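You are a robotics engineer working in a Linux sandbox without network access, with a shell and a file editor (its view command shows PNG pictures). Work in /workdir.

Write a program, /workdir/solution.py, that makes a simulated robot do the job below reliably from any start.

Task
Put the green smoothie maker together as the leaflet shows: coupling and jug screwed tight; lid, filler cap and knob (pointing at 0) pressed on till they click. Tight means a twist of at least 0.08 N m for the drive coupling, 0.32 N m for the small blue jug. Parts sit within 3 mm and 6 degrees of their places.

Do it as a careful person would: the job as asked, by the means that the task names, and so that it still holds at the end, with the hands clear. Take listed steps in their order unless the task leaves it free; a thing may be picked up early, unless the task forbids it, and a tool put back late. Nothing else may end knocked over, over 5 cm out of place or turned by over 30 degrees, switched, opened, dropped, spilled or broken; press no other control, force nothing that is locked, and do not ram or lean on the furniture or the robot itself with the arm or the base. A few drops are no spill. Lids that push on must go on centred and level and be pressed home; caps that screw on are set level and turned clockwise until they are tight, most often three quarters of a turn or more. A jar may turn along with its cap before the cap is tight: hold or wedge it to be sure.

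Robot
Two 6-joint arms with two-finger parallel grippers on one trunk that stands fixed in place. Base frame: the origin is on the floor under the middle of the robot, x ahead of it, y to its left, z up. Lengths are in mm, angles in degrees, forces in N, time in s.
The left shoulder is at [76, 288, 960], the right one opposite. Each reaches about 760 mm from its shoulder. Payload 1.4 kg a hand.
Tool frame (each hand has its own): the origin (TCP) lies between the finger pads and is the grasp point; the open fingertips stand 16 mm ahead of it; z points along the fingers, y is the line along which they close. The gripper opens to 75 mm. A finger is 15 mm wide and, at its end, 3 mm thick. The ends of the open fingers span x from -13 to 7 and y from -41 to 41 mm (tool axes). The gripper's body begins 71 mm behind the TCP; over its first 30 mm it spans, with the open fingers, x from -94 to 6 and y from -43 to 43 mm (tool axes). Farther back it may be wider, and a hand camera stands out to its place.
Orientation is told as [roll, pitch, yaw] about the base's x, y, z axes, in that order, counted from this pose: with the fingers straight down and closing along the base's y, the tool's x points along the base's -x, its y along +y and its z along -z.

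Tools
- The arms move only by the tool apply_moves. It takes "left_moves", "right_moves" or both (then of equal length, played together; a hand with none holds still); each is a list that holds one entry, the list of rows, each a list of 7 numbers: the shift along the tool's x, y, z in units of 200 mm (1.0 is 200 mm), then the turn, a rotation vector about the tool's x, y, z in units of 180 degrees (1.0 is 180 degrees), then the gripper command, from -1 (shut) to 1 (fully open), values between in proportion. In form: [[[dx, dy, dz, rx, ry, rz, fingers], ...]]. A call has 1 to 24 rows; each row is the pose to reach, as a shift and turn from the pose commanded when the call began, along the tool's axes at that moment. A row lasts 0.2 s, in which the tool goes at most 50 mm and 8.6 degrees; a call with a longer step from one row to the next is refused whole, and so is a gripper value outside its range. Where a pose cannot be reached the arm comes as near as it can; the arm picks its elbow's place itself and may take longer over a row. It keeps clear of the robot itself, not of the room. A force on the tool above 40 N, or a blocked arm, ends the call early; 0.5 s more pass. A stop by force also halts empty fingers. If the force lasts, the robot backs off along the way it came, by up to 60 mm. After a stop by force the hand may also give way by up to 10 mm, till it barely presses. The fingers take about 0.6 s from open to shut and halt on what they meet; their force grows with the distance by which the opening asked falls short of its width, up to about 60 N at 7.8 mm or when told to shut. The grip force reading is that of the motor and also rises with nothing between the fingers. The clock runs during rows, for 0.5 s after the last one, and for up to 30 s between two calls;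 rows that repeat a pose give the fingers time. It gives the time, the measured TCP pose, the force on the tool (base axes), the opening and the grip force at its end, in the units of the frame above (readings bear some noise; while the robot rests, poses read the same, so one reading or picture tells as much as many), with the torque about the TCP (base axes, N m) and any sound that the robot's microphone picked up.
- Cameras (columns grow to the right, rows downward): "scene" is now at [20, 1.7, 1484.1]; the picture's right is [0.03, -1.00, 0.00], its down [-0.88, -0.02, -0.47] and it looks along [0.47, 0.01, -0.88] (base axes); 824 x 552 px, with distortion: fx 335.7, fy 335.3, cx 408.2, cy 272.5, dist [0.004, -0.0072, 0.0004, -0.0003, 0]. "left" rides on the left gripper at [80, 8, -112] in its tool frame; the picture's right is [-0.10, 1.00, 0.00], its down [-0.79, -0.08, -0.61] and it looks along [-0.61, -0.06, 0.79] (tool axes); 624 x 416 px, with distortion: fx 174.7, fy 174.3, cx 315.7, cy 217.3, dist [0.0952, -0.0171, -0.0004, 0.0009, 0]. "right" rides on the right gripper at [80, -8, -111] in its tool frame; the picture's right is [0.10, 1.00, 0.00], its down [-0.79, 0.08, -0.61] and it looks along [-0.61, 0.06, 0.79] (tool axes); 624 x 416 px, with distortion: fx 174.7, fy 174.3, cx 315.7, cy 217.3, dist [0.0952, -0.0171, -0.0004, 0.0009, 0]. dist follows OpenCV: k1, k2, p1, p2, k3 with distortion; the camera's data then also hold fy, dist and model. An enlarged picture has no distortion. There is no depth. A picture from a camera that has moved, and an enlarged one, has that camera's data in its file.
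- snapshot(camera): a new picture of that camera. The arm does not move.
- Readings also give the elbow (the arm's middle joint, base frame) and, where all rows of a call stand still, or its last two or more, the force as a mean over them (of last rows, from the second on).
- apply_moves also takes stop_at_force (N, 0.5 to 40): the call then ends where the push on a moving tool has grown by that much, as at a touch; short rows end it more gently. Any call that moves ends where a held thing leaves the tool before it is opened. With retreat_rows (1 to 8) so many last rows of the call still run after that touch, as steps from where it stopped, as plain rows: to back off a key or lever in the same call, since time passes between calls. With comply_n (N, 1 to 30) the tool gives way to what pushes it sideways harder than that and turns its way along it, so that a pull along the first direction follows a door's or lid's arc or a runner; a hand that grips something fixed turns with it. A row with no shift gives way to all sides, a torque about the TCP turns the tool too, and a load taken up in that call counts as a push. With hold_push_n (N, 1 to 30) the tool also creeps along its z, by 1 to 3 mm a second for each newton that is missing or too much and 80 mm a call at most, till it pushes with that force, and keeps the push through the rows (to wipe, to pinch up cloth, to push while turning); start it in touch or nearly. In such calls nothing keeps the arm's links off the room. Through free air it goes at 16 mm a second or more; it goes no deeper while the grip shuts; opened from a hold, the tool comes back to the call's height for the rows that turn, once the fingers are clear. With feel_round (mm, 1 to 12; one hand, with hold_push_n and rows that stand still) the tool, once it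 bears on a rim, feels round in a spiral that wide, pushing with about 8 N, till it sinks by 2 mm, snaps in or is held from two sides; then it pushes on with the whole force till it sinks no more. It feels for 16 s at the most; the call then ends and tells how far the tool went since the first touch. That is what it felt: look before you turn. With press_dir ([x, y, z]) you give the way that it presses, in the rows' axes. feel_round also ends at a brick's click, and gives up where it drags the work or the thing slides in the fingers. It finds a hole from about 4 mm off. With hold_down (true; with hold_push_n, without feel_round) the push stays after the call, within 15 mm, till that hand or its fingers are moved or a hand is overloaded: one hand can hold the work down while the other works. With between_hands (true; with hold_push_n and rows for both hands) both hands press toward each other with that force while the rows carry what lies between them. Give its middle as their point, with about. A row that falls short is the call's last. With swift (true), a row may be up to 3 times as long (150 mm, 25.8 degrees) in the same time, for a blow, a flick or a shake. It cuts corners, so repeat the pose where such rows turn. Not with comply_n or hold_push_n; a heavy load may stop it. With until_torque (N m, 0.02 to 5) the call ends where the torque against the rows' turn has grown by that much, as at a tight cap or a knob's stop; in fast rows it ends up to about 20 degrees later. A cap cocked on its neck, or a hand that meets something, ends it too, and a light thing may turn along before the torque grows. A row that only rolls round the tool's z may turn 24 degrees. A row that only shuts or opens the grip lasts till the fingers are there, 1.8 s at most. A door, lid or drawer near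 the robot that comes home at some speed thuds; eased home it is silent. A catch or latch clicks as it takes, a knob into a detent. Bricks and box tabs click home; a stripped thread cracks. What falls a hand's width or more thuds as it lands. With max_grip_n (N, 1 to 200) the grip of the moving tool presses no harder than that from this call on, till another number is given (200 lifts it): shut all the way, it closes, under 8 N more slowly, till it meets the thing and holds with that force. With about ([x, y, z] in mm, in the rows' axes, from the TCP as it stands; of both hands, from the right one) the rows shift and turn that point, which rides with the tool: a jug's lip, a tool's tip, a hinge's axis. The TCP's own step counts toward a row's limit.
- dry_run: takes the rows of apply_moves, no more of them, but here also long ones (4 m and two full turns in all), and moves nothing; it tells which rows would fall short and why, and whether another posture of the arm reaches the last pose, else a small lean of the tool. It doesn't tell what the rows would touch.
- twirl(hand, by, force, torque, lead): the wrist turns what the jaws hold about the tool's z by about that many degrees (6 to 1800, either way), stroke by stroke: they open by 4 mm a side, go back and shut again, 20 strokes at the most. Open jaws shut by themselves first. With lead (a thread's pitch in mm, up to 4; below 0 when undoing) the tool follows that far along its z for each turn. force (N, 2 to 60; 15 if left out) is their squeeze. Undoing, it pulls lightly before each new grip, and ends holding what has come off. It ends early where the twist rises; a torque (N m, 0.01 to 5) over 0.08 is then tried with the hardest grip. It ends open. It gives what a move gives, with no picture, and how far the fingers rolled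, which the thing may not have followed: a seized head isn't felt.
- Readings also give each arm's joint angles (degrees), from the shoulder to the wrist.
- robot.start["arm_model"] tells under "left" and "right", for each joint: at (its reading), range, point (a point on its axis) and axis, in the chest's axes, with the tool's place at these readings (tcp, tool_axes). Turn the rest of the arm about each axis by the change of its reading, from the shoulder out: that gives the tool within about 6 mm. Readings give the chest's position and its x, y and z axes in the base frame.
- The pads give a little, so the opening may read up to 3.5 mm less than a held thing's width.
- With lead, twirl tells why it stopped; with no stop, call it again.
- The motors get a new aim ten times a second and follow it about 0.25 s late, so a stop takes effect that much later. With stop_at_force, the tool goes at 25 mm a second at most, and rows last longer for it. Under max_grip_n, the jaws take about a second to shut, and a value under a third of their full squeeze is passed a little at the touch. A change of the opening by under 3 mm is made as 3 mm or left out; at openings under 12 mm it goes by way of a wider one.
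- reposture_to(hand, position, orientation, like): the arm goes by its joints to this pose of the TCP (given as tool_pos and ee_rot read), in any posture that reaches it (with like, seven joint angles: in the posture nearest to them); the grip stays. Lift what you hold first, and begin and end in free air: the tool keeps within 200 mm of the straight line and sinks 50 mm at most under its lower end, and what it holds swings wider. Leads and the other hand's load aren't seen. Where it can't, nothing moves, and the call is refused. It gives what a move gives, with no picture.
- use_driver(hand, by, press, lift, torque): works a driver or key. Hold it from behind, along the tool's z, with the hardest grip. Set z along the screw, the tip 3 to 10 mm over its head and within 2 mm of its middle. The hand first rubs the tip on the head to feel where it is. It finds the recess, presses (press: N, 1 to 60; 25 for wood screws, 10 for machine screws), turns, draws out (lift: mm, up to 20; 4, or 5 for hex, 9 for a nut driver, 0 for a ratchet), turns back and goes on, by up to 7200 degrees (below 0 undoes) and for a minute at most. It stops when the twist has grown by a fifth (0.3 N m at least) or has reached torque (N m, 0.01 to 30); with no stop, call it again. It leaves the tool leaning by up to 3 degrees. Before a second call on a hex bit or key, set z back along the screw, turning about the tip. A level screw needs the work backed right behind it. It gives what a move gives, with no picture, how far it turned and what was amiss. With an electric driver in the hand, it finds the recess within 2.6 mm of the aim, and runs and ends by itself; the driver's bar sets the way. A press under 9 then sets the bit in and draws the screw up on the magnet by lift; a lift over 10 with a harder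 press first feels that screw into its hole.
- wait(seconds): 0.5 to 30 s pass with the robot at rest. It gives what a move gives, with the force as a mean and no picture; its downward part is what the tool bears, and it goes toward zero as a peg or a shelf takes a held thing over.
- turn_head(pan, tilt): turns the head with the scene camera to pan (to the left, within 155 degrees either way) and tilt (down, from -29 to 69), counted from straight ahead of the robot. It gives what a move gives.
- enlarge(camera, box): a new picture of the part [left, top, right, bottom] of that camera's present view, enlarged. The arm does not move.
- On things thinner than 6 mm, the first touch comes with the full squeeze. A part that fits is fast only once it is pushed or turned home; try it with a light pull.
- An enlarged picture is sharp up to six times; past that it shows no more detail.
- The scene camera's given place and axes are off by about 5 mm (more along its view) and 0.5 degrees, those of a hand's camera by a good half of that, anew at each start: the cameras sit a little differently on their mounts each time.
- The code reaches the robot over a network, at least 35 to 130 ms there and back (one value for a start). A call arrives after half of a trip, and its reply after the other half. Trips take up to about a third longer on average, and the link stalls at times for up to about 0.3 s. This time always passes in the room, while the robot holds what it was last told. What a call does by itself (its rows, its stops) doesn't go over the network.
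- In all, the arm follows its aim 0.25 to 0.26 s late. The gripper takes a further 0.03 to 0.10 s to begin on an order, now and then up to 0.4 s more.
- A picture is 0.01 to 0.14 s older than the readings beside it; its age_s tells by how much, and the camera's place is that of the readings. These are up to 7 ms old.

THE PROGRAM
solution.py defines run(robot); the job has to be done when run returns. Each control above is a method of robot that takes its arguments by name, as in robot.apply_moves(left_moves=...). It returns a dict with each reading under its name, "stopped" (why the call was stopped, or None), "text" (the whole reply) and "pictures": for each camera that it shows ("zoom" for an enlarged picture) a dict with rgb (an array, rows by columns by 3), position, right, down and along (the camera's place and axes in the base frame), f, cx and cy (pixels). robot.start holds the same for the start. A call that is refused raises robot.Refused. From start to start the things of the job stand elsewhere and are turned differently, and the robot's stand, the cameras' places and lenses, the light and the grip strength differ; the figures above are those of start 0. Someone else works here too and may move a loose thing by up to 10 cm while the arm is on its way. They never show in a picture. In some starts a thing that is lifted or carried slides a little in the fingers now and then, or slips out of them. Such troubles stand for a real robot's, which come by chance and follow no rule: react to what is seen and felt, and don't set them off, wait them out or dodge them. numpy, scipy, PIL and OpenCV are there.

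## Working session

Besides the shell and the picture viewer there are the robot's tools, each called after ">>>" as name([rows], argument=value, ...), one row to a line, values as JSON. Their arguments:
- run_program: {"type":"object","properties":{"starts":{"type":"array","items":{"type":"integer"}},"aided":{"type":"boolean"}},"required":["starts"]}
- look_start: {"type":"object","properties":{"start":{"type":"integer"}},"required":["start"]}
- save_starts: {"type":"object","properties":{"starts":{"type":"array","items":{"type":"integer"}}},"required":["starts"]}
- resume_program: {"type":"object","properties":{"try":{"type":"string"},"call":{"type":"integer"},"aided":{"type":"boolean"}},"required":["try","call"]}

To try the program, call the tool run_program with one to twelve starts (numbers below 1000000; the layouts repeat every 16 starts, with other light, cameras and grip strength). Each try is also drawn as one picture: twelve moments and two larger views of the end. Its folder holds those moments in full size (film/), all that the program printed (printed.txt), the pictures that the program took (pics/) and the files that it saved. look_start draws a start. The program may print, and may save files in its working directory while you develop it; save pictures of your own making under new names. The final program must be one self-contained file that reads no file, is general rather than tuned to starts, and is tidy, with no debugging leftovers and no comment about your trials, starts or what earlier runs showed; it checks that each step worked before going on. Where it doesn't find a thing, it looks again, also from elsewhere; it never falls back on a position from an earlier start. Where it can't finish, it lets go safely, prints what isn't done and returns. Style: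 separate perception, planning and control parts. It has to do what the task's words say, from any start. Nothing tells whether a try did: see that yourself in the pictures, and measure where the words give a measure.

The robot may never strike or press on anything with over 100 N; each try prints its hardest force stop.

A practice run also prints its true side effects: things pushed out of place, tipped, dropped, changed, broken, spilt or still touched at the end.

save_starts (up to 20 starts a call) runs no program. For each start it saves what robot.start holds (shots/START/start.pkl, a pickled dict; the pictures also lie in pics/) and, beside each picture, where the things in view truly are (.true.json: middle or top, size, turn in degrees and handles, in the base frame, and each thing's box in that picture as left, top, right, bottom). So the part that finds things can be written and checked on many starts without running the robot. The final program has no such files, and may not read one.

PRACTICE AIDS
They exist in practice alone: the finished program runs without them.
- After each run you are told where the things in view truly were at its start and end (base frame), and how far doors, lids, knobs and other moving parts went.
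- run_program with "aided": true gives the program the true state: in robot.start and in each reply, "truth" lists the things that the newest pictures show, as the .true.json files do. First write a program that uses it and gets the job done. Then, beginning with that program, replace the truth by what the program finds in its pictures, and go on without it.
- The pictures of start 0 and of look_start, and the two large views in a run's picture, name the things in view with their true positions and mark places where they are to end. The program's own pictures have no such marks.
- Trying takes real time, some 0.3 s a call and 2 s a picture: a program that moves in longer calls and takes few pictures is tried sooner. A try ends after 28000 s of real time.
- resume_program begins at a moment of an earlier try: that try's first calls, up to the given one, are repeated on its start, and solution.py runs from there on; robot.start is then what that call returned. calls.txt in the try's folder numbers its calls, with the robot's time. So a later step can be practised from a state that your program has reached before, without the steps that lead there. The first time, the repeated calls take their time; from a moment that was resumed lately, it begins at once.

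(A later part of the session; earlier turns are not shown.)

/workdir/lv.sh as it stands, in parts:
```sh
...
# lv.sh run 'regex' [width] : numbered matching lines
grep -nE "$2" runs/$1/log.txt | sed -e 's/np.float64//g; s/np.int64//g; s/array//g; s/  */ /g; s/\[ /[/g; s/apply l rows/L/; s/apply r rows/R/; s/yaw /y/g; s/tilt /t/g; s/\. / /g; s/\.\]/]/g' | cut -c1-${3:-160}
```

```bash
cd /workdir && sed -n '544,640p' runs/030_start140/log.txt | grep -vE "^find|^line" | sed -e 's/  */ /g; s/apply l rows/L/; s/T\[[^]]*\]//' | cut -c1-150 | head -75
```

```text
plan ring 1.5253531277082326 (np.int64(-10), np.int64(15), 1) 67.76714054607612
 #376 t440.7 L 13 p[527.7 247.5 810.1] F[-0.5 -0.2 -0.3]  w20.2/0 
look ring [525.1 213. 749.5] yaw 0.0 tilt 0.5 q 0.89 323 moved [-2.8 -5.4 -1.5] true ring [525. 216. 752.] yaw -83.0 tilt 0
 #378 t441.6 L 1 p[528.2 238.3 783.1] F[-1.3 0. 0.1]  w20.2/0 
look ring [524.8 213.3 749.6] yaw 0.0 tilt 0.5 q 0.86 276 moved [-0.3 0.3 0.1] true ring [525. 216. 752.] yaw -83.0 tilt 0
 #380 t442.8 L 2 p[528.5 236.2 773.9] F[ 2.1 -0.3 1.2]  w20.2/0 
 #381 t443.5 L 1 p[528.7 238.7 773.6] F[-1.9 0.6 1.6]  w20.2/1 
 #382 t444.3 L 1 p[528.9 237.8 773.5] F[-1.2 -0.3 3. ]  w20.2/1 
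 #383 t445.0 L 1 p[528.9 238.1 773.1] F[-3.4 0.1 4.2]  w20.2/0 
 #384 t445.8 L 1 p[528.9 239.2 772.9] F[-2.7 0.1 4.2]  w20.2/0 
 #385 t446.5 L 1 p[528.9 238.2 772.8] F[-3.6 -0.1 5.4]  w20.2/0 
 #386 t447.3 L 1 p[527.5 236.7 774.3] F[-1.6 0.1 0.4]  w20.2/0 
reach ring [-1.9 -1. 3.6]
 #387 t448.8 apply {'max_grip_n': 15} l rows 1 p[528.6 237.9 774.4] F[ 0. 0.4 -0.2]  w6.1/49 
look ring [526. 212.3 750.6] yaw 0.0 tilt 0.8 q 0.87 242 moved [ 1.2 -1. 1. ] true ring [527. 215. 752.] yaw -80.0 tilt 1
 #389 t450.1 L 3 p[527.4 237.9 797. ] F[ 0.2 -0.4 -1.5]  w6.1/49 
held ring [525. 212.5 772.8] yaw 0.0 tilt 0.9 q 0.87 242 moved [ 0. -0. -0.] true ring [525. 215. 773.] yaw -80.0 tilt 1
 #391 t453.9 L 15 p[469.9 -0.7 921.5] F[-1.1 2.6 -0.4]  w6.1/49 
look base [465.8 -11.6 739.9] yaw 172.7 tilt 0.6 q 0.95 202 moved [ 1.3 0.1 -0.9] true base [462.2 -6.3 740. ] yaw 173.0 tilt 0
held ring [464.6 -9.4 893.1] yaw -30.1 tilt 10.0 q 0.84 242 moved [-0.2 0.2 0.3] true ring [462. -6. 886.] yaw -110.0 tilt 10
 #394 t455.5 L 3 p[469.8 2.6 896.2] F[ 1.8 -2.8 0.8]  w6.1/49 
look base [465.7 -11.3 741.3] yaw 172.9 tilt 0.5 q 0.97 227 moved [-0.1 0.3 1.4] true base [462.2 -6.3 740. ] yaw 173.0 tilt 0
gauge ring est [-3.6 1.5 10.1] yaw -0.3 tilt 1.2 | true [-2. 2. 9.6] yaw -110.0 tilt 9
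 #396 t456.7 L 2 p[468.8 0.6 896. ] F[ 1.7 -1.7 1.1]  w6.1/50 
look base [465. -11.8 740.4] yaw 172.8 tilt 0.6 q 0.97 221 moved [-0.7 -0.5 -0.9] true base [462.2 -6.3 740. ] yaw 173.0 tilt 0
gauge ring est [-4.4 -0.1 10.6] yaw -0.4 tilt 1.3 | true [-3. 0. 10.6] yaw -110.0 tilt 9
 #398 t458.8 L 3 p[469.3 -0.1 893.6] F[ 0.3 -0.1 1.6]  w5.0/20 
 #399 t459.5 L 1 p[468.6 -0.4 891.5] F[-1.3 2.2 0.5]  w5.0/20 
 #400 t460.3 L 1 p[469.3 -0.1 891.8] F[-0.2 -0.3 1. ]  w5.0/19 
 #401 t461.1 L 1 p[469.1 0.1 890.3] F[0.4 0.5 0.9]  w5.0/19 
 #402 t461.8 L 1 p[469.7 -0. 891.5] F[ 1.5 -0.6 0.3]  w5.0/20 
 #403 t462.8 L 1 p[469.8 0.3 891.4] F[ 1.6 -0.8 0.3]  w14.0/0 
 #404 t463.9 L 3 p[463.8 -7.4 892.3] F[-2.1 1.2 0.3]  w14.0/0 
 #405 t465.0 L 2 p[463.5 -6.4 912.1] F[-3.4 3.7 -0.8]  w14.0/0 
 #406 t468.6 L 15 p[401.6 29.4 908.3] F[ 1.4 -0.9 -0.4]  w74.9/0 
look base [464.1 -11.7 741.2] yaw 172.9 tilt 0.4 q 0.91 237 moved [-0.8 0.1 0.8] true base [462.2 -6.3 740. ] yaw 173.0 tilt 0
look ring [459.1 -7. 862.2] yaw -30.2 tilt 15.8 q 0.75 318 moved [-5.2 3.2 9.3] true ring [458. -3. 849.] yaw -118.0 tilt 16
examine ring [-2.5 -5.5 9.3] yaw 67.2 tilt 15.8 ring [458. -3. 849.] yaw -118.0 tilt 16 base [462.2 -6.3 740. ] yaw 173.0 tilt 0
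 #409 t472.6 L 12 p[382.5 -16.4 910.1] F[0.1 0.6 0.2]  w74.9/0 
look base [463.7 -10. 741.4] yaw 173.3 tilt 0.2 q 0.97 253 moved [-0.4 1.7 0.2] true base [462.2 -6.3 740. ] yaw 173.0 tilt 0
look ring [461.9 -7.8 853. ] yaw -29.8 tilt 1.9 q 0.38 152 moved [-1.9 1.5 -0.1] true ring [458. -3. 849.] yaw -118.0 tilt 16
examine ring None ring [458. -3. 849.] yaw -118.0 tilt 16 base [462.2 -6.3 740. ] yaw 173.0 tilt 0
TROUBLE ring the ring does not sit right
 #412 t478.8 L 22 p[226.4 441.9 999.3] F[0.7 0.3 0.2]  w74.9/0 
 #413 t479.9 turn_ {'pan': 0, 'tilt': 57} 
plan ring 1.3808736650605702 (np.int64(-40), np.int64(30), -1) 77.18861247671902
 #420 t491.3 L 23 p[432.1 -33.7 921.7] F[-0.9 1.5 -1.2]  w20.9/0 
look ring [459.1 -7.6 861.5] yaw -29.9 tilt 16.1 q 0.81 312 moved [ 0.5 -1.4 -0.8] true ring [458. -3. 849.] yaw -118.0 tilt 16
 #422 t493.0 L 1 p[434.2 -37.6 894.8] F[ 1.6 -1.5 0.6]  w20.9/0 
look ring [459.1 -7.6 860.9] yaw -29.9 tilt 16.0 q 0.84 276 moved [-0.1 -0. -0.7] true ring [458. -3. 849.] yaw -118.0 tilt 16
 #424 t494.2 L 2 p[434.5 -39.1 885.8] F[ 0.2 -0.2 0. ]  w20.9/0 
 #425 t495.0 L 1 p[437. -38.5 884.9] F[1. 0.2 0.1]  w20.9/0 
 #426 t495.7 L 1 p[436.9 -38.5 882.6] F[ 1.1 -0.9 1.3]  w20.9/0 
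 #427 t496.5 L 1 p[436.3 -37.5 882.8] F[-2.2 1.4 0.1]  w20.9/0 
reach ring [-0.6 0.4 0.8]
 #428 t502.1 apply {'max_grip_n': 15} l rows 1 p[436.3 -39.4 883.2] F[ 0.5 -0.9 1.1]  w11.2/16 
look ring [461.5 -8.9 865.7] yaw -29.4 tilt 22.3 q 0.80 249 moved [ 2.5 -1.3 4.8] true ring [461. -6. 847.] yaw -126.0 tilt 23
 #430 t503.8 L 3 p[436.3 -38.8 911.5] F[-2.5 1.5 -1.8]  w10.8/13 
held ring [461.5 -9.1 895.3] yaw -30.0 tilt 22.9 q 0.74 265 moved [-1. 0.2 1.2] true ring [461. -6. 875.] yaw -125.0 tilt 24
 #432 t506.8 L 11 p[448. -24.7 921.2] F[ 2. -0.6 -0.6]  w10.8/14 
look base [464.5 -13.3 741. ] yaw 172.8 tilt 0.7 q 0.94 202 moved [-0.8 -8.2 1. ] true base [462.2 -6.3 740. ] yaw 173.0 tilt 0
held ring [468.9 -2.9 887.5] yaw -19.2 tilt 12.9 q 0.82 270 moved [ 0.8 -0.4 -2.7] true ring [468. 2. 877.] yaw -111.0 tilt 13
 #435 t509.0 L 2 p[442.3 -33.3 914.7] F[ 2.2 -1. 1.4]  w10.8/14 
look base [464.5 -14. 740.7] yaw 172.6 tilt 0.8 q 0.96 212 moved [-0. -0.7 -0.4] true base [462.2 -6.3 740. ] yaw 173.0 tilt 0
gauge ring est [ 3.5 3.2 23.6] yaw 0.4 tilt 0.2 | true [-1. 2. 8.6] yaw -112.0 tilt 12
 #437 t510.1 L 1 p[442.8 -33.9 911.8] F[-1.2 1.5 0.9]  w11.2/15 
 #438 t510.9 L 1 p[441.6 -35.2 909.7] F[-0.2 1.1 0.9]  w11.2/15 
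 #439 t511.6 L 1 p[439.7 -37.3 910.2] F[-1.5 2.4 0.1]  w11.2/15 
 #440 t512.4 L 1 p[441. -35.7 910.5] F[0.9 0. 1.5]  w11.2/15 
 #441 t513.1 L 1 p[439.8 -37.3 908.3] F[-1.1 0.7 0.2]  w11.2/16 
 #442 t513.9 L 1 p[439.3 -37.5 909. ] F[0.2 0.2 1.8]  w11.2/16 
 #443 t514.6 L 1 p[438.6 -38.5 909.1] F[ 1. -0.1 0.3]  w11.2/16 
 #444 t515.4 L 1 p[439.2 -36.8 908.6] F[-0.3 0.3 1.9]  w11.2/15 
 #445 t516.2 L 1 p[439.7 -36.5 908.5] F[-1. 0.5 -0.1]  w11.2/15 
 #446 t516.9 L 1 p[441.4 -35.6 908.3] F[ 0.3 -1.1 0.3]  w11.2/15 
```

```bash
cd /workdir && ls && wc -l src/* && cat build.sh && cat src/j_job.py
```

```text
__pycache__
base1.pkl
baseviews.pkl
build.sh
bundle.py
cal12.pkl
cal12b.pkl
dev.py
dev_run.py
devvis.py
dv.py
ed.py
exp1.py
exp2.py
exp3.py
exp4.py
exp5.py
exp6.py
exp7.py
exp8.py
exp9.py
exp_knob.py
exp_left.py
exp_pull.py
fails.py
glyphs.pkl
harness.py
ik.py
ims_base.pkl
ims_foot.pkl
ims_knob.pkl
kin.py
lg.sh
lv.sh
mont.py
pics
res1.pkl
runs
shapes0.py
shapes1.py
shots
solution.py
src
src_v1
src_v2
src_v3
src_v4
src_v5
src_v6
start0
t1.py
t10.py
t11.py
t12.py
t13.py
t14.py
t15.py
t16.py
t17.py
t18.py
t19.py
t2.py
t20.py
t21.py
t22.py
t23.py
t24.py
t25.py
t26.py
t27.py
t28.py
t29.py
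t3.py
t30.py
t31.py
t32.py
t33.py
t34.py
t35.py
t36.py
t37.py
t38.py
t39.py
t4.py
t40.py
t41.py
t42.py
t43.py
t44.py
t45.py
t46.py
t47.py
t48.py
t49.py
t5.py
t50.py
t51.py
t6.py
t7.py
t8.py
t9.py
vis0.py
which.py
   109 src/a_head.py
   148 src/b_models.py
    84 src/b_parts.py
   221 src/c_fit.py
   250 src/d_calib.py
   126 src/e_survey.py
    70 src/f_kin.py
   312 src/g_plan.py
   234 src/h_control.py
   375 src/i_hand.py
   185 src/j_job.py
  2114 total
#!/bin/bash
# build.sh [extra dev files...] -> solution.py
cd /workdir
cat $(for f in a_head f_kin b_models b_parts c_fit d_calib e_survey g_plan h_control i_hand j_job; do [ -f src/$f.py ] && echo src/$f.py; done) "$@" > solution.py
python3 -c "import solution" && echo built $(wc -l < solution.py)


# =============================================================================
# The job
# =============================================================================


class Job:
    """The leaflet's steps in their order; each is checked, and tried again after a fresh look if it fails."""

    ATTEMPTS = 8

    def __init__(self, robot):
        self.scene, self.head = Scene(), Head(robot)
        self.hands = [Hand(robot, name, self.scene) for name in ("left", "right")]
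        self.mishaps = (Trouble, robot.Refused)
        self.up_to_date = False
        self.threaded = set()

    def run(self):
        steps = {"knob": self.fit_knob, "coupling": self.screw_on, "foot": self.set_in, "ring": self.set_in,
                 "jug": self.screw_on, "lid": self.press_on, "cap": self.press_on}
        to_do = list(steps)
        for name, step in steps.items():
            if self.attempt(step, name):
                to_do.remove(name)
                log('DONE', name)  # dev
            elif name not in self.scene.fastened:
                break
        self.free_hands()
        print("Not done: " + ", ".join(to_do) if to_do else "The smoothie maker is put together.")

    def attempt(self, step, name):
        """Carries out a step, clearing up and looking round after each mishap; tells whether it worked."""
        for count in range(1, self.ATTEMPTS + 1):
            try:
                if not self.up_to_date:
                    self.look_round()
                if name not in self.scene.things or count % 3 == 0 and self.scene.on_worktop(name):
                    self.search(name)
                step(name)
                return True
            except self.mishaps as trouble:
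                print(f"{name}: {trouble}")
                log('TROUBLE', name, trouble)  # dev
                self.free_hands()
                self.up_to_date = False
        return False

    def free_hands(self):
        for hand in self.hands:
            for action in (hand.put_back, hand.put_back, hand.release, hand.release, hand.park, hand.park):
                try:
                    action()
                except self.mishaps as trouble:
                    print(f"{hand.arm.name} hand: {trouble}")
                    log('TROUBLE free', trouble)  # dev

    def use(self, hand):
        """Makes a hand the one at work and parks the other."""
        self.hands.sort(key=lambda other: other is not hand)
        self.hands[1].park()
        return hand

    def hand_for(self, name):
        """The hand at work, unless the other one is clearly nearer to a thing."""
        distances = [np.linalg.norm(hand.arm.linkage.root - self.scene.things[name].p) for hand in self.hands]
        return self.use(self.hands[int(distances[1] < distances[0] - 50 and self.hands[0].part is None)])

    def look_round(self):
        """Finds the things, brings the base within easy reach and has both hands learn where they truly are."""
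        for hand in self.hands:
            hand.park()
        seen = survey(self.head, self.scene)
        if "base" not in self.scene.things:
            self.search("base")
        way = handier_way(self.scene) if "base" in seen and "jug" not in self.scene.mounted else None
        if way is not None:
            hand = self.hand_for("base")
            if not hand.calibrated:
                hand.calibrate()
            hand.pull(way)
            hand.calibrate(Hand.VANTAGES[2:4])
        for hand in self.hands[::-1]:
            if not hand.calibrated:
                self.use(hand).calibrate()
        self.up_to_date = True

    def search(self, name):
        """Looks for a thing with the hands' cameras, beginning on the side where it was last."""
        hands = sorted(self.hands, key=lambda hand: -hand.arm.side * self.scene.sides.get(name, 1))
        if not any(self.use(hand).search(name) for hand in hands) and name not in self.scene.things:
            raise Trouble(f"the {name} can't be found")

    # ---- the steps ----

    def bring(self, name):
        """Takes a part to its seat, unless it is there already, and gives the hand that is to go on with it.

        A part that can't go straight there is first set down on the way.
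        """
        for _ in range(3):
            hand = self.hand_for(name)
            if name in self.scene.mounted:
                return hand
            turn = hand.take(name, lambda: hand.planner.transfer(name, self.scene))
            if turn is not None:
                hand.set_in(turn)
                return hand
            self.look_round()
            hand = self.hand_for(name)
            hand.put_down(hand.take(name, lambda: hand.planner.stopover(name, self.scene)))
        raise Trouble(f"the {name} can't be brought to its seat")

    def check(self, hand, name, highest=2.5):
        """Lets go of a part and makes sure that it is on its seat; if it is not, it counts as loose again."""
        was_held, host_seen, last = hand.part is not None, False, None
        if was_held:
            hand.let_go()
        for seen, found in hand.examine(name, was_held):
            if found and np.linalg.norm(found.p[:2]) < 4 and -4 < found.p[2] < highest and found.tilt < 4:
                self.scene.things[name] = self.scene.seat(name) @ found
                return found
            host_seen, last = host_seen or seen, found or last
        if host_seen and name not in self.scene.fastened | self.threaded:
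            self.scene.unmount(name, last)
        raise Trouble(f"the {name} does not sit right")

    def set_in(self, name):
        self.check(self.bring(name), name)

    def fit_knob(self, name):
        hand = self.bring(name)
        for _ in range(6):
            fast = name in self.scene.fastened
            if fast or hand.part is None:
                askew = self.check(hand, name, highest=2.5 if fast else 8).yaw
                if fast and abs(askew) < 4.5:
                    return
                hand.take_hold(name, -askew)
            hand.check_hold()
            askew = hand.gauge(SEATS[name].pose, keyed=True)[3]
            if abs(askew) < 1.5 and not fast:
                self.press_home(hand, name)
            elif abs(askew + hand.twist(-askew)) > 1:
                hand.let_go()
        if hand.part is None and name not in self.scene.fastened:
            self.scene.mounted.remove(name)
        raise Trouble("the knob does not point at 0")

    def press_home(self, hand, name):
        """Presses a part until it clicks; one that three firm presses leave at its full depth has clicked unheard."""
        for _ in range(3):
            hand.take_hold(name, 0)
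            hand.press()
            if name in self.scene.fastened:
                return
            height = self.check(hand, name, highest=8).p[2]
        if height > 1.5:
            raise Trouble(f"the {name} does not click")
        self.scene.fastened.add(name)

    def press_on(self, name):
        hand = self.bring(name)
        if name not in self.scene.fastened:
            self.press_home(hand, name)
        self.check(hand, name)

    def screw_on(self, name):
        hand, resisted = self.bring(name), 0
        if name not in self.threaded:
            self.check(hand, name, highest=8)
        for _ in range(16):
            if name in self.scene.fastened:
                return self.check(hand, name, highest=4)
            if hand.part:
                hand.let_go()
            hand.take_hold(name, -120)
            self.threaded.add(name)
            resisted = hand.screw(resisted)
        raise Trouble(f"the {name} does not get tight")


def run(robot):
    Job(robot).run()
```

```bash
cd /workdir && cat src/i_hand.py
```

```text
# =============================================================================
# Control: what a hand does with the things
# =============================================================================

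# A thread is in its last turn where it resists with the first torque (N m), and at its stop where it resists with the
# second or has resisted for that many degrees. Both torques lie well above what is asked, as the joints' friction is in them.
THREADS = {"coupling": (0.22, 0.36, 12.0), "jug": (0.45, 0.8, 18.0)}


class Hand:
    """Takes, carries, sets in, turns and presses parts with one arm, checking by its camera."""

    VANTAGES = ((0, 35, 70, 95), (0, 15, 120, 110), (40, 30, 40, 75), (-40, 30, 40, 75), (0, 55, 0, 80))
    LOOKOUTS = ((285, 190, 935, -10), (360, 340, 960, 5), (420, 90, 1000, 10), (520, 300, 980, 25))

    def __init__(self, robot, name, scene):
        self.arm, self.scene = Arm(robot, name), scene
        self.planner = Planner(self.arm.calibration)
        self.mount_known = self.calibrated = False
        self.part = self.home = self.grasp = None

    @property
    def part_pose(self):
        return self.arm.pose @ self.scene.held[self.part]

    @property
    def spheres(self):
        spheres = hand_spheres(max(self.arm.opening, self.arm.width), self.arm.side)
        return np.vstack([spheres, part_spheres(self.part, self.scene.held[self.part])]) if self.part else spheres

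    def travel(self, pose):
        self.arm.move(*self.planner.route(self.arm.pose, pose, self.spheres, self.scene.around()), pose)

    def park(self):
        pose = Pose([230, 430 * self.arm.side, 1000], tool_axes(0, 0))
        if self.arm.pose.gap(pose)[0] > 30:
            self.travel(pose)

    # ---- looking ----

    def inspect(self, name, *spheres, **options):
        return self.scene.inspect(self.arm, name, *spheres, **options)

    def locate(self, name, **options):
        """Finds a thing anew; the coupling on its shaft is found by the collar round it."""
        if name != "coupling" or name not in self.scene.mounted:
            return self.inspect(name, **options)
        self.inspect(*COLLAR, **options)
        return self.scene.things[name]

    def calibrate(self, vantages=VANTAGES):
        """Looks at the fingers and, from several sides, at the base to learn where the hand truly is."""
        calibration = self.arm.calibration
        calibration.add_landmark(self.scene.things["base"])
        self.arm.opening, hits, misses = 75, 0, 0
        for vantage in vantages:
            pose = self.planner.vantage(self.scene.things["base"] @ (COLLAR_TOP * UP), *vantage, self.scene.around())
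            if pose is None:
                continue
            self.travel(pose)
            if not self.mount_known:
                self.mount_known = calibration.fit_mount(self.arm.look(self.arm.pose.p, 48), self.arm.width)
            rough = len(calibration.sightings) < 2
            view, fit = self.scene.sight(self.arm, "base", reach=40 if rough else 16 if hits else 25, tilt=5 if rough else 3)
            if fit.quality > 0.75:
                calibration.note(view, fit)
                self.scene.update("base", calibration.landmark())
            hits, misses = hits + (fit.quality > 0.75), misses + (fit.quality <= 0.75)
            if misses > 1:
                break
        self.calibrated = len(calibration.sightings) > 2
        if misses > 1 or not (hits and self.calibrated):
            raise Trouble("the base is not where it was")

    def search(self, name):
        """Looks for a thing on the worktop from several places; tells whether it was found."""
        known = {other: pose for other, pose in self.scene.around(name).items() if other in SHAPES}
        self.arm.opening = 75
        for x, y, z, lean in self.LOOKOUTS:
            lookout = Pose([x, y * self.arm.side, z], tool_axes(0, lean))
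            if self.planner.margin(lookout) > 3 and room(self.spheres, [lookout], self.scene.around())[0] > 20:
                self.travel(lookout)
                pose = find(self.arm, self.arm.glance(), name, self.scene.shape(name, whole=True), known)
                if pose:
                    self.scene.discover(name, pose)
                    return True
        return False

    def examine(self, name, where_it_is):
        """Looks at a part on its seat, first from where the hand is if so asked, then from two sides.

        For each look it gives whether the host was seen and the part's pose as seen from the seat, or None.
        """
        shape, watch = SHAPES[name], SEATS[name].watch
        for swing in (None, 0, 35)[not where_it_is:]:
            if swing is not None:
                pose = self.planner.vantage(self.scene.seat(name) @ (shape.height * UP), swing, 25, 30 + 1.5 * shape.radius,
                                            45 + 0.1 * shape.height, self.scene.around())
                if pose is None:
                    continue
                self.arm.opening = 75
                self.travel(pose)
            _, host = self.scene.sight(self.arm, *watch, reach=10 if swing is None else 22)
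            if host.quality >= 0.7:
                self.scene.update(watch[0], host.pose)
            _, fit = self.scene.sight(self.arm, name, reach=6 if swing is None else 10, tilt=4)
            found = self.scene.seat(name).inv @ fit.pose if fit.quality >= self.scene.SURE else None
            log('examine', name, fp(found), self.arm.robot.tinfo(name), self.arm.robot.tinfo('base'))  # dev
            yield host.quality >= 0.7, found

    # ---- taking and letting go ----

    def approach(self, name, grasp):
        """Brings the open hand over a thing and looks; tells whether it lies as it was thought to."""
        grip, expected = GRIPS[name], self.scene.things[name]
        self.arm.opening = grip.opening
        pose = grip.pose(expected, *grasp).raised(top_of(name) - grip.height + 14)
        self.travel(pose if name in self.scene.mounted and name != "base" else pose @ Pose((0, 0, -18)))
        try:
            found = self.locate(name, reach=25, tilt=max(2.0, expected.tilt))
        except Trouble:
            self.scene.lose(name)
            raise
        return expected.gap(found)[0] < 12 and (name not in MARKED or abs(wrap(expected.yaw - found.yaw)) < 6)

    def seize(self, name, plan):
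        """Grips a thing. plan gives a grasp and an aim, or None; the aim is handed on, or None if there was no plan."""
        for _ in range(3):
            choice = plan()
            if choice is None:
                return None
            if self.approach(name, choice[0]):
                break
        self.grip(name, choice[0])
        return choice[1]

    def grip(self, name, grasp):
        """Lowers the open fingers round a thing that they are over and shuts them."""
        grip, tilt = GRIPS[name], 1.5 + (self.scene.things[name].tilt > 3) * 2.5
        hover = grip.pose(self.scene.things[name], *grasp).raised(top_of(name) - grip.height + 6)
        if hover.gap(self.arm.pose)[0] > 10:
            self.arm.move(hover)
            self.locate(name, tilt=tilt)
        pose = grip.pose(self.scene.things[name], *grasp)
        if self.planner.margin(pose) < -1:
            raise Trouble(f"the {name} is out of reach")
        self.arm.move(pose.raised(3), step=7)
        self.arm.settle(pose.p)
        log('reach', name, self.arm.pose.p - pose.p)  # dev
        if self.arm.pose.gap(pose)[0] > 6:
            raise Trouble(f"the fingers do not get down to the {name}")
        self.arm.set_opening(0, max_grip_n=grip.force)
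        if self.arm.width < 20 and not grip.wall:
            self.scene.lose(name)
            raise Trouble(f"the fingers have missed the {name}")
        self.home = self.locate(name, tilt=2 * tilt)
        self.part, self.grasp = name, grasp
        self.scene.held[name] = self.arm.pose.inv @ self.home

    def take(self, name, plan):
        """Lifts a loose part as planned, see seize."""
        aim = self.seize(name, plan)
        if aim is not None:
            self.arm.bear_weight(self.scene.held[name] @ (top_of(name) / 2 * UP), GRIPS[name].weight)
            self.arm.move(self.arm.pose.raised(25), step=10)
            self.check_hold()
        return aim

    def check_hold(self):
        """Finds where the part sits in the fingers; it may have slid in them or out of them."""
        for reach, tilt in ((8, 3), (16, 10)):
            _, fit = self.scene.sight(self.arm, self.part, reach=reach, tilt=tilt)
            if fit.quality >= self.scene.SURE:
                self.scene.held[self.part] = self.arm.pose.inv @ fit.pose
                return
        raise Trouble(f"the {self.part} has slipped")

    def lower(self):
        """Lets the held part down until it rests."""
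        self.arm.dip(self.part_pose.p, 18)
        self.arm.bear_weight()

    def put_down(self, place):
        pose = place @ self.scene.held[self.part].inv
        self.travel(pose.raised(20))
        self.arm.move(pose.raised(3), step=6)
        self.lower()
        self.scene.things[self.part] = place
        self.let_go()

    def let_go(self, sweep=None):
        """Opens the fingers and draws them up off the part, after sweeping over it by that way if one is given."""
        name, grip = self.part, GRIPS[self.part]
        self.scene.things[name] = upright(self.scene.things[name].p, self.part_pose.yaw)
        self.forget_part()
        self.arm.relax()
        self.arm.set_opening(14 if name == "ring" else grip.opening)
        if sweep is not None:
            self.arm.move(self.arm.pose.shifted(sweep), step=3)
        self.arm.move(self.arm.pose.raised(top_of(name) - grip.height + 12), step=10)

    def forget_part(self):
        del self.scene.held[self.part]
        self.part = None
        self.arm.bear_weight()

    def put_back(self):
        """Sets a loose part down where it came from; one that has caught on its seat stays there."""
        if self.part is None or self.part in self.scene.mounted:
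            return
        if self.arm.emptied:
            self.scene.dropped(self.part, self.part_pose)
            return self.forget_part()
        start = self.arm.pose
        self.arm.move(start.raised(16), step=5)
        if self.arm.pose.p[2] - start.p[2] < 7 and self.planner.margin(start.raised(16)) > 0:
            self.arm.move(start, step=5)
            self.scene.things[self.part] = self.part_pose
            self.scene.mounted.append(self.part)
        else:
            self.put_down(self.home)

    def release(self):
        """Opens the hand, whatever state it is in, and lifts it clear."""
        if self.part:
            return self.let_go()
        if self.arm.opening == 0:
            self.arm.set_opening(max(24, self.arm.width + 14))
        if room(self.spheres, [self.arm.pose], self.scene.around())[0] < 3:
            self.arm.move(self.arm.pose.raised(25), step=10)

    def pull(self, way):
        """Slides the base over the table by its collar, or by the foot that stands in the collar."""
        name = "foot" if "foot" in self.scene.mounted else "base"
        if self.seize(name, lambda: self.planner.drag(name, self.scene, way)) is not None:
            base = self.scene.things["base"]
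            self.arm.move(self.arm.pose.shifted(way), load=[*9 * unit(way), 0, 0, 0], step=10)
            self.scene.update("base", upright(base.p + (self.part_pose.p - self.home.p) * [1, 1, 0],
                                              base.yaw + wrap(self.part_pose.yaw - self.home.yaw)))
            self.let_go()

    # ---- setting in ----

    def gauge(self, seat, keyed=False):
        """How far the held part is from its seat (x, y, z, yaw), by a picture of the host."""
        spec = SEATS[self.part]
        self.inspect(*spec.watch, reach=6)
        seat, part = self.scene.things[spec.host] @ seat, self.part_pose
        report(self, seat, 'gauge')  # dev
        return np.append(part.p - seat.p, wrap(part.yaw - seat.yaw) * keyed)

    def set_in(self, turn):
        """Carries the held part over its seat and steers it in."""
        name, spec = self.part, SEATS[self.part]
        seat = spec.pose @ upright((0, 0, 0), turn)
        far = unit(self.scene.held[name].inv.p * [-1, -1, 0])
        if spec.tip:
            seat = seat @ Pose().turned(spec.tip * np.cross(UP, far), SHAPES[name].radius * far).shifted(-1.5 * far)

        def over(rise):
            return (self.scene.things[spec.host] @ seat).raised(spec.entry + rise) @ self.scene.held[name].inv

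        clear = max(22.0, TABLE + COLLAR_TOP + 16 - self.scene.seat(name).p[2] - spec.entry)
        for rise in (clear, 22, 22):
            self.travel(over(rise))
            self.inspect(*spec.watch, reach=20)
            self.check_hold()
            if self.planner.margin(over(8)) < -1:
                raise Trouble(f"the seat of the {name} is out of reach")
            if self.arm.pose.gap(over(22))[0] < 12:
                break
        self.arm.move(over(8), step=8)
        self.steer(seat)
        if spec.tip:
            inward = self.part_pose.R @ far * [1, 1, 0]
            self.arm.nudge(self.arm.change_for(self.part_pose.p, 3 * inward), 2)
            self.arm.dip(self.part_pose.p, self.gauge(seat)[2] - 4.5)
        else:
            self.lower()
        self.scene.things[name] = self.scene.seat(name, turn)
        self.scene.mounted.append(name)
        self.grasp = (bearing(self.arm.pose.R[:, 1]) - 90, *self.grasp[1:])
        if spec.tip:
            self.let_go(sweep=9 * inward)

    def steer(self, seat):
        """Lines the part up over its seat and lowers it until it has entered, aiming a little differently after each miss."""
        spec = SEATS[self.part]
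        for count in range(14):
            if self.gauge(seat)[2] < spec.entry - 1.5:
                return
            aside = 0.55 * spec.play * np.sqrt(count) * heading(180 + 137.5 * count) * [1.3, 0.8, 0]
            aside = rot_z(bearing(self.arm.pose.R[:, 1]) - 90) @ aside
            mouth = (self.scene.things[spec.host] @ seat @ upright((0, 0, 0), 1.2 * np.sin(2 * count))).shifted(spec.entry * UP + aside)
            self.line_up(mouth, spec)
            self.arm.dip(self.part_pose.p, self.part_pose.p[2] - mouth.p[2] + 3.5)
            self.check_hold()
        raise Trouble(f"the {self.part} does not go in")

    def line_up(self, mouth, spec):
        """Hovers with the held part and sets the wrist so that the shoulder alone will take it to the mouth of its seat."""
        for _ in range(12):
            part = self.part_pose
            askew = wrap(mouth.yaw - part.yaw) * bool(spec.period)
            step = [*(mouth.p - part.p), askew][:3 + (abs(askew) > 0.7)]
            change, rates = self.arm.change_for(part.p, step), self.arm.rates(part.p)
            high = -change[SHOULDER] * rates[2, SHOULDER]
            wrong = np.linalg.norm(change * rates[:2], axis=0) > spec.play / 2
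            wrong[ROLL], wrong[SHOULDER] = len(step) > 3, high > 7
            log('line', np.round(change * np.linalg.norm(rates[:2], axis=0), 2)[3:], 'high %.1f' % high, wrong[1:] * 1)  # dev
            if not wrong.any() or step[2] > 1.5:
                break
            wrong[SHOULDER] |= high < 1.5
            change[SHOULDER] = (3.5 - high) / rates[2, SHOULDER]
            self.arm.nudge(0.8 * change * wrong)

    # ---- fastening ----

    def take_hold(self, name, angle):
        """Grips a part on its seat, unless it is in the hand, so that it can be turned toward that angle."""
        if self.part is None:
            self.seize(name, lambda: (self.planner.stroke(name, self.scene, angle), angle))

    def leaning(self, pose, force):
        """The load that leans on the held part, through its axis as far as the grip allows."""
        axis = (pose @ self.scene.held[self.part]).p
        return pushing(pose, axis + (pose.p - axis) * (0.5 if GRIPS[self.part].wall else 0.0), force)

    def press(self):
        """Presses the held part harder and harder until it clicks."""
        heard, rest = self.arm.clicks, self.arm.pose
        for force in range(8, 50, 4):
            self.arm.move(self.arm.pose.raised(-1), load=self.leaning(self.arm.pose, force))
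            log('press', force, fp(self.part_pose), self.arm.robot.tinfo(self.part), self.arm.robot.tinfo('base'))  # dev
            if self.arm.clicks > heard:
                self.scene.fastened.add(self.part)
            if self.arm.clicks > heard or self.arm.force[2] > 34:
                break
        self.arm.move(rest)

    def twist(self, angle):
        """Turns the held part on its seat as far toward that angle as the arm can; tells how far that is."""
        free = abs(self.planner.free_way(self.part, self.scene, self.grasp, angle)) + 3
        angle = np.clip(angle, -free, free)
        self.turn_about(self.arm.pose, self.part_pose.p, 0, angle, 1.0)
        self.grasp = (self.grasp[0] + angle, *self.grasp[1:])
        return angle

    def turn_about(self, start, axis, begin, end, push):
        poses = [start.turned(a * UP, axis) for a in np.linspace(begin, end, int(abs(end - begin) / 3) + 2)[1:]]
        self.arm.move(*poses, load=self.leaning(poses[-1], push))

    def resistance(self, axis):
        """The torque (N m) against a clockwise turn about an upright axis."""
        return self.arm.torque[2] + np.cross(self.arm.pose.p - axis, self.arm.force)[2] / 1000

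    def screw(self, resisted):
        """Turns the held part clockwise for one stroke, or till it is tight; keeps count of the degrees that it has resisted."""
        start, axis, (firm, hard, enough) = self.arm.pose, self.part_pose.p, THREADS[self.part]
        stroke = -self.planner.free_way(self.part, self.scene, self.grasp, -120)
        turned, torque = 0.0, firm * (resisted > 0)
        while turned < stroke and resisted < enough:
            step = min(stroke - turned, 3.0 if torque > 0.7 * firm else 8.0)
            self.turn_about(start, axis, -turned, -turned - step, 2.0)
            turned, torque = turned + step, self.resistance(axis)
            if torque > hard:
                self.arm.rest()
                torque = self.resistance(axis)
            resisted = enough if torque > hard else resisted + 3 if torque > firm else max(0, resisted - 3 * (turned > 6))
            log('turn %.0f' % turned, 'hand %.1f' % rot_vector(self.arm.pose.R @ start.R.T)[2], 'T %.2f' % torque, resisted, self.part_pose.p - axis, self.arm.robot.tinfo(self.part)[-30:], 'base %.0f' % self.arm.robot.true('base').yaw if self.arm.robot.true('base') else '')  # dev
        if resisted >= enough:
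            self.scene.fastened.add(self.part)
        return resisted
```

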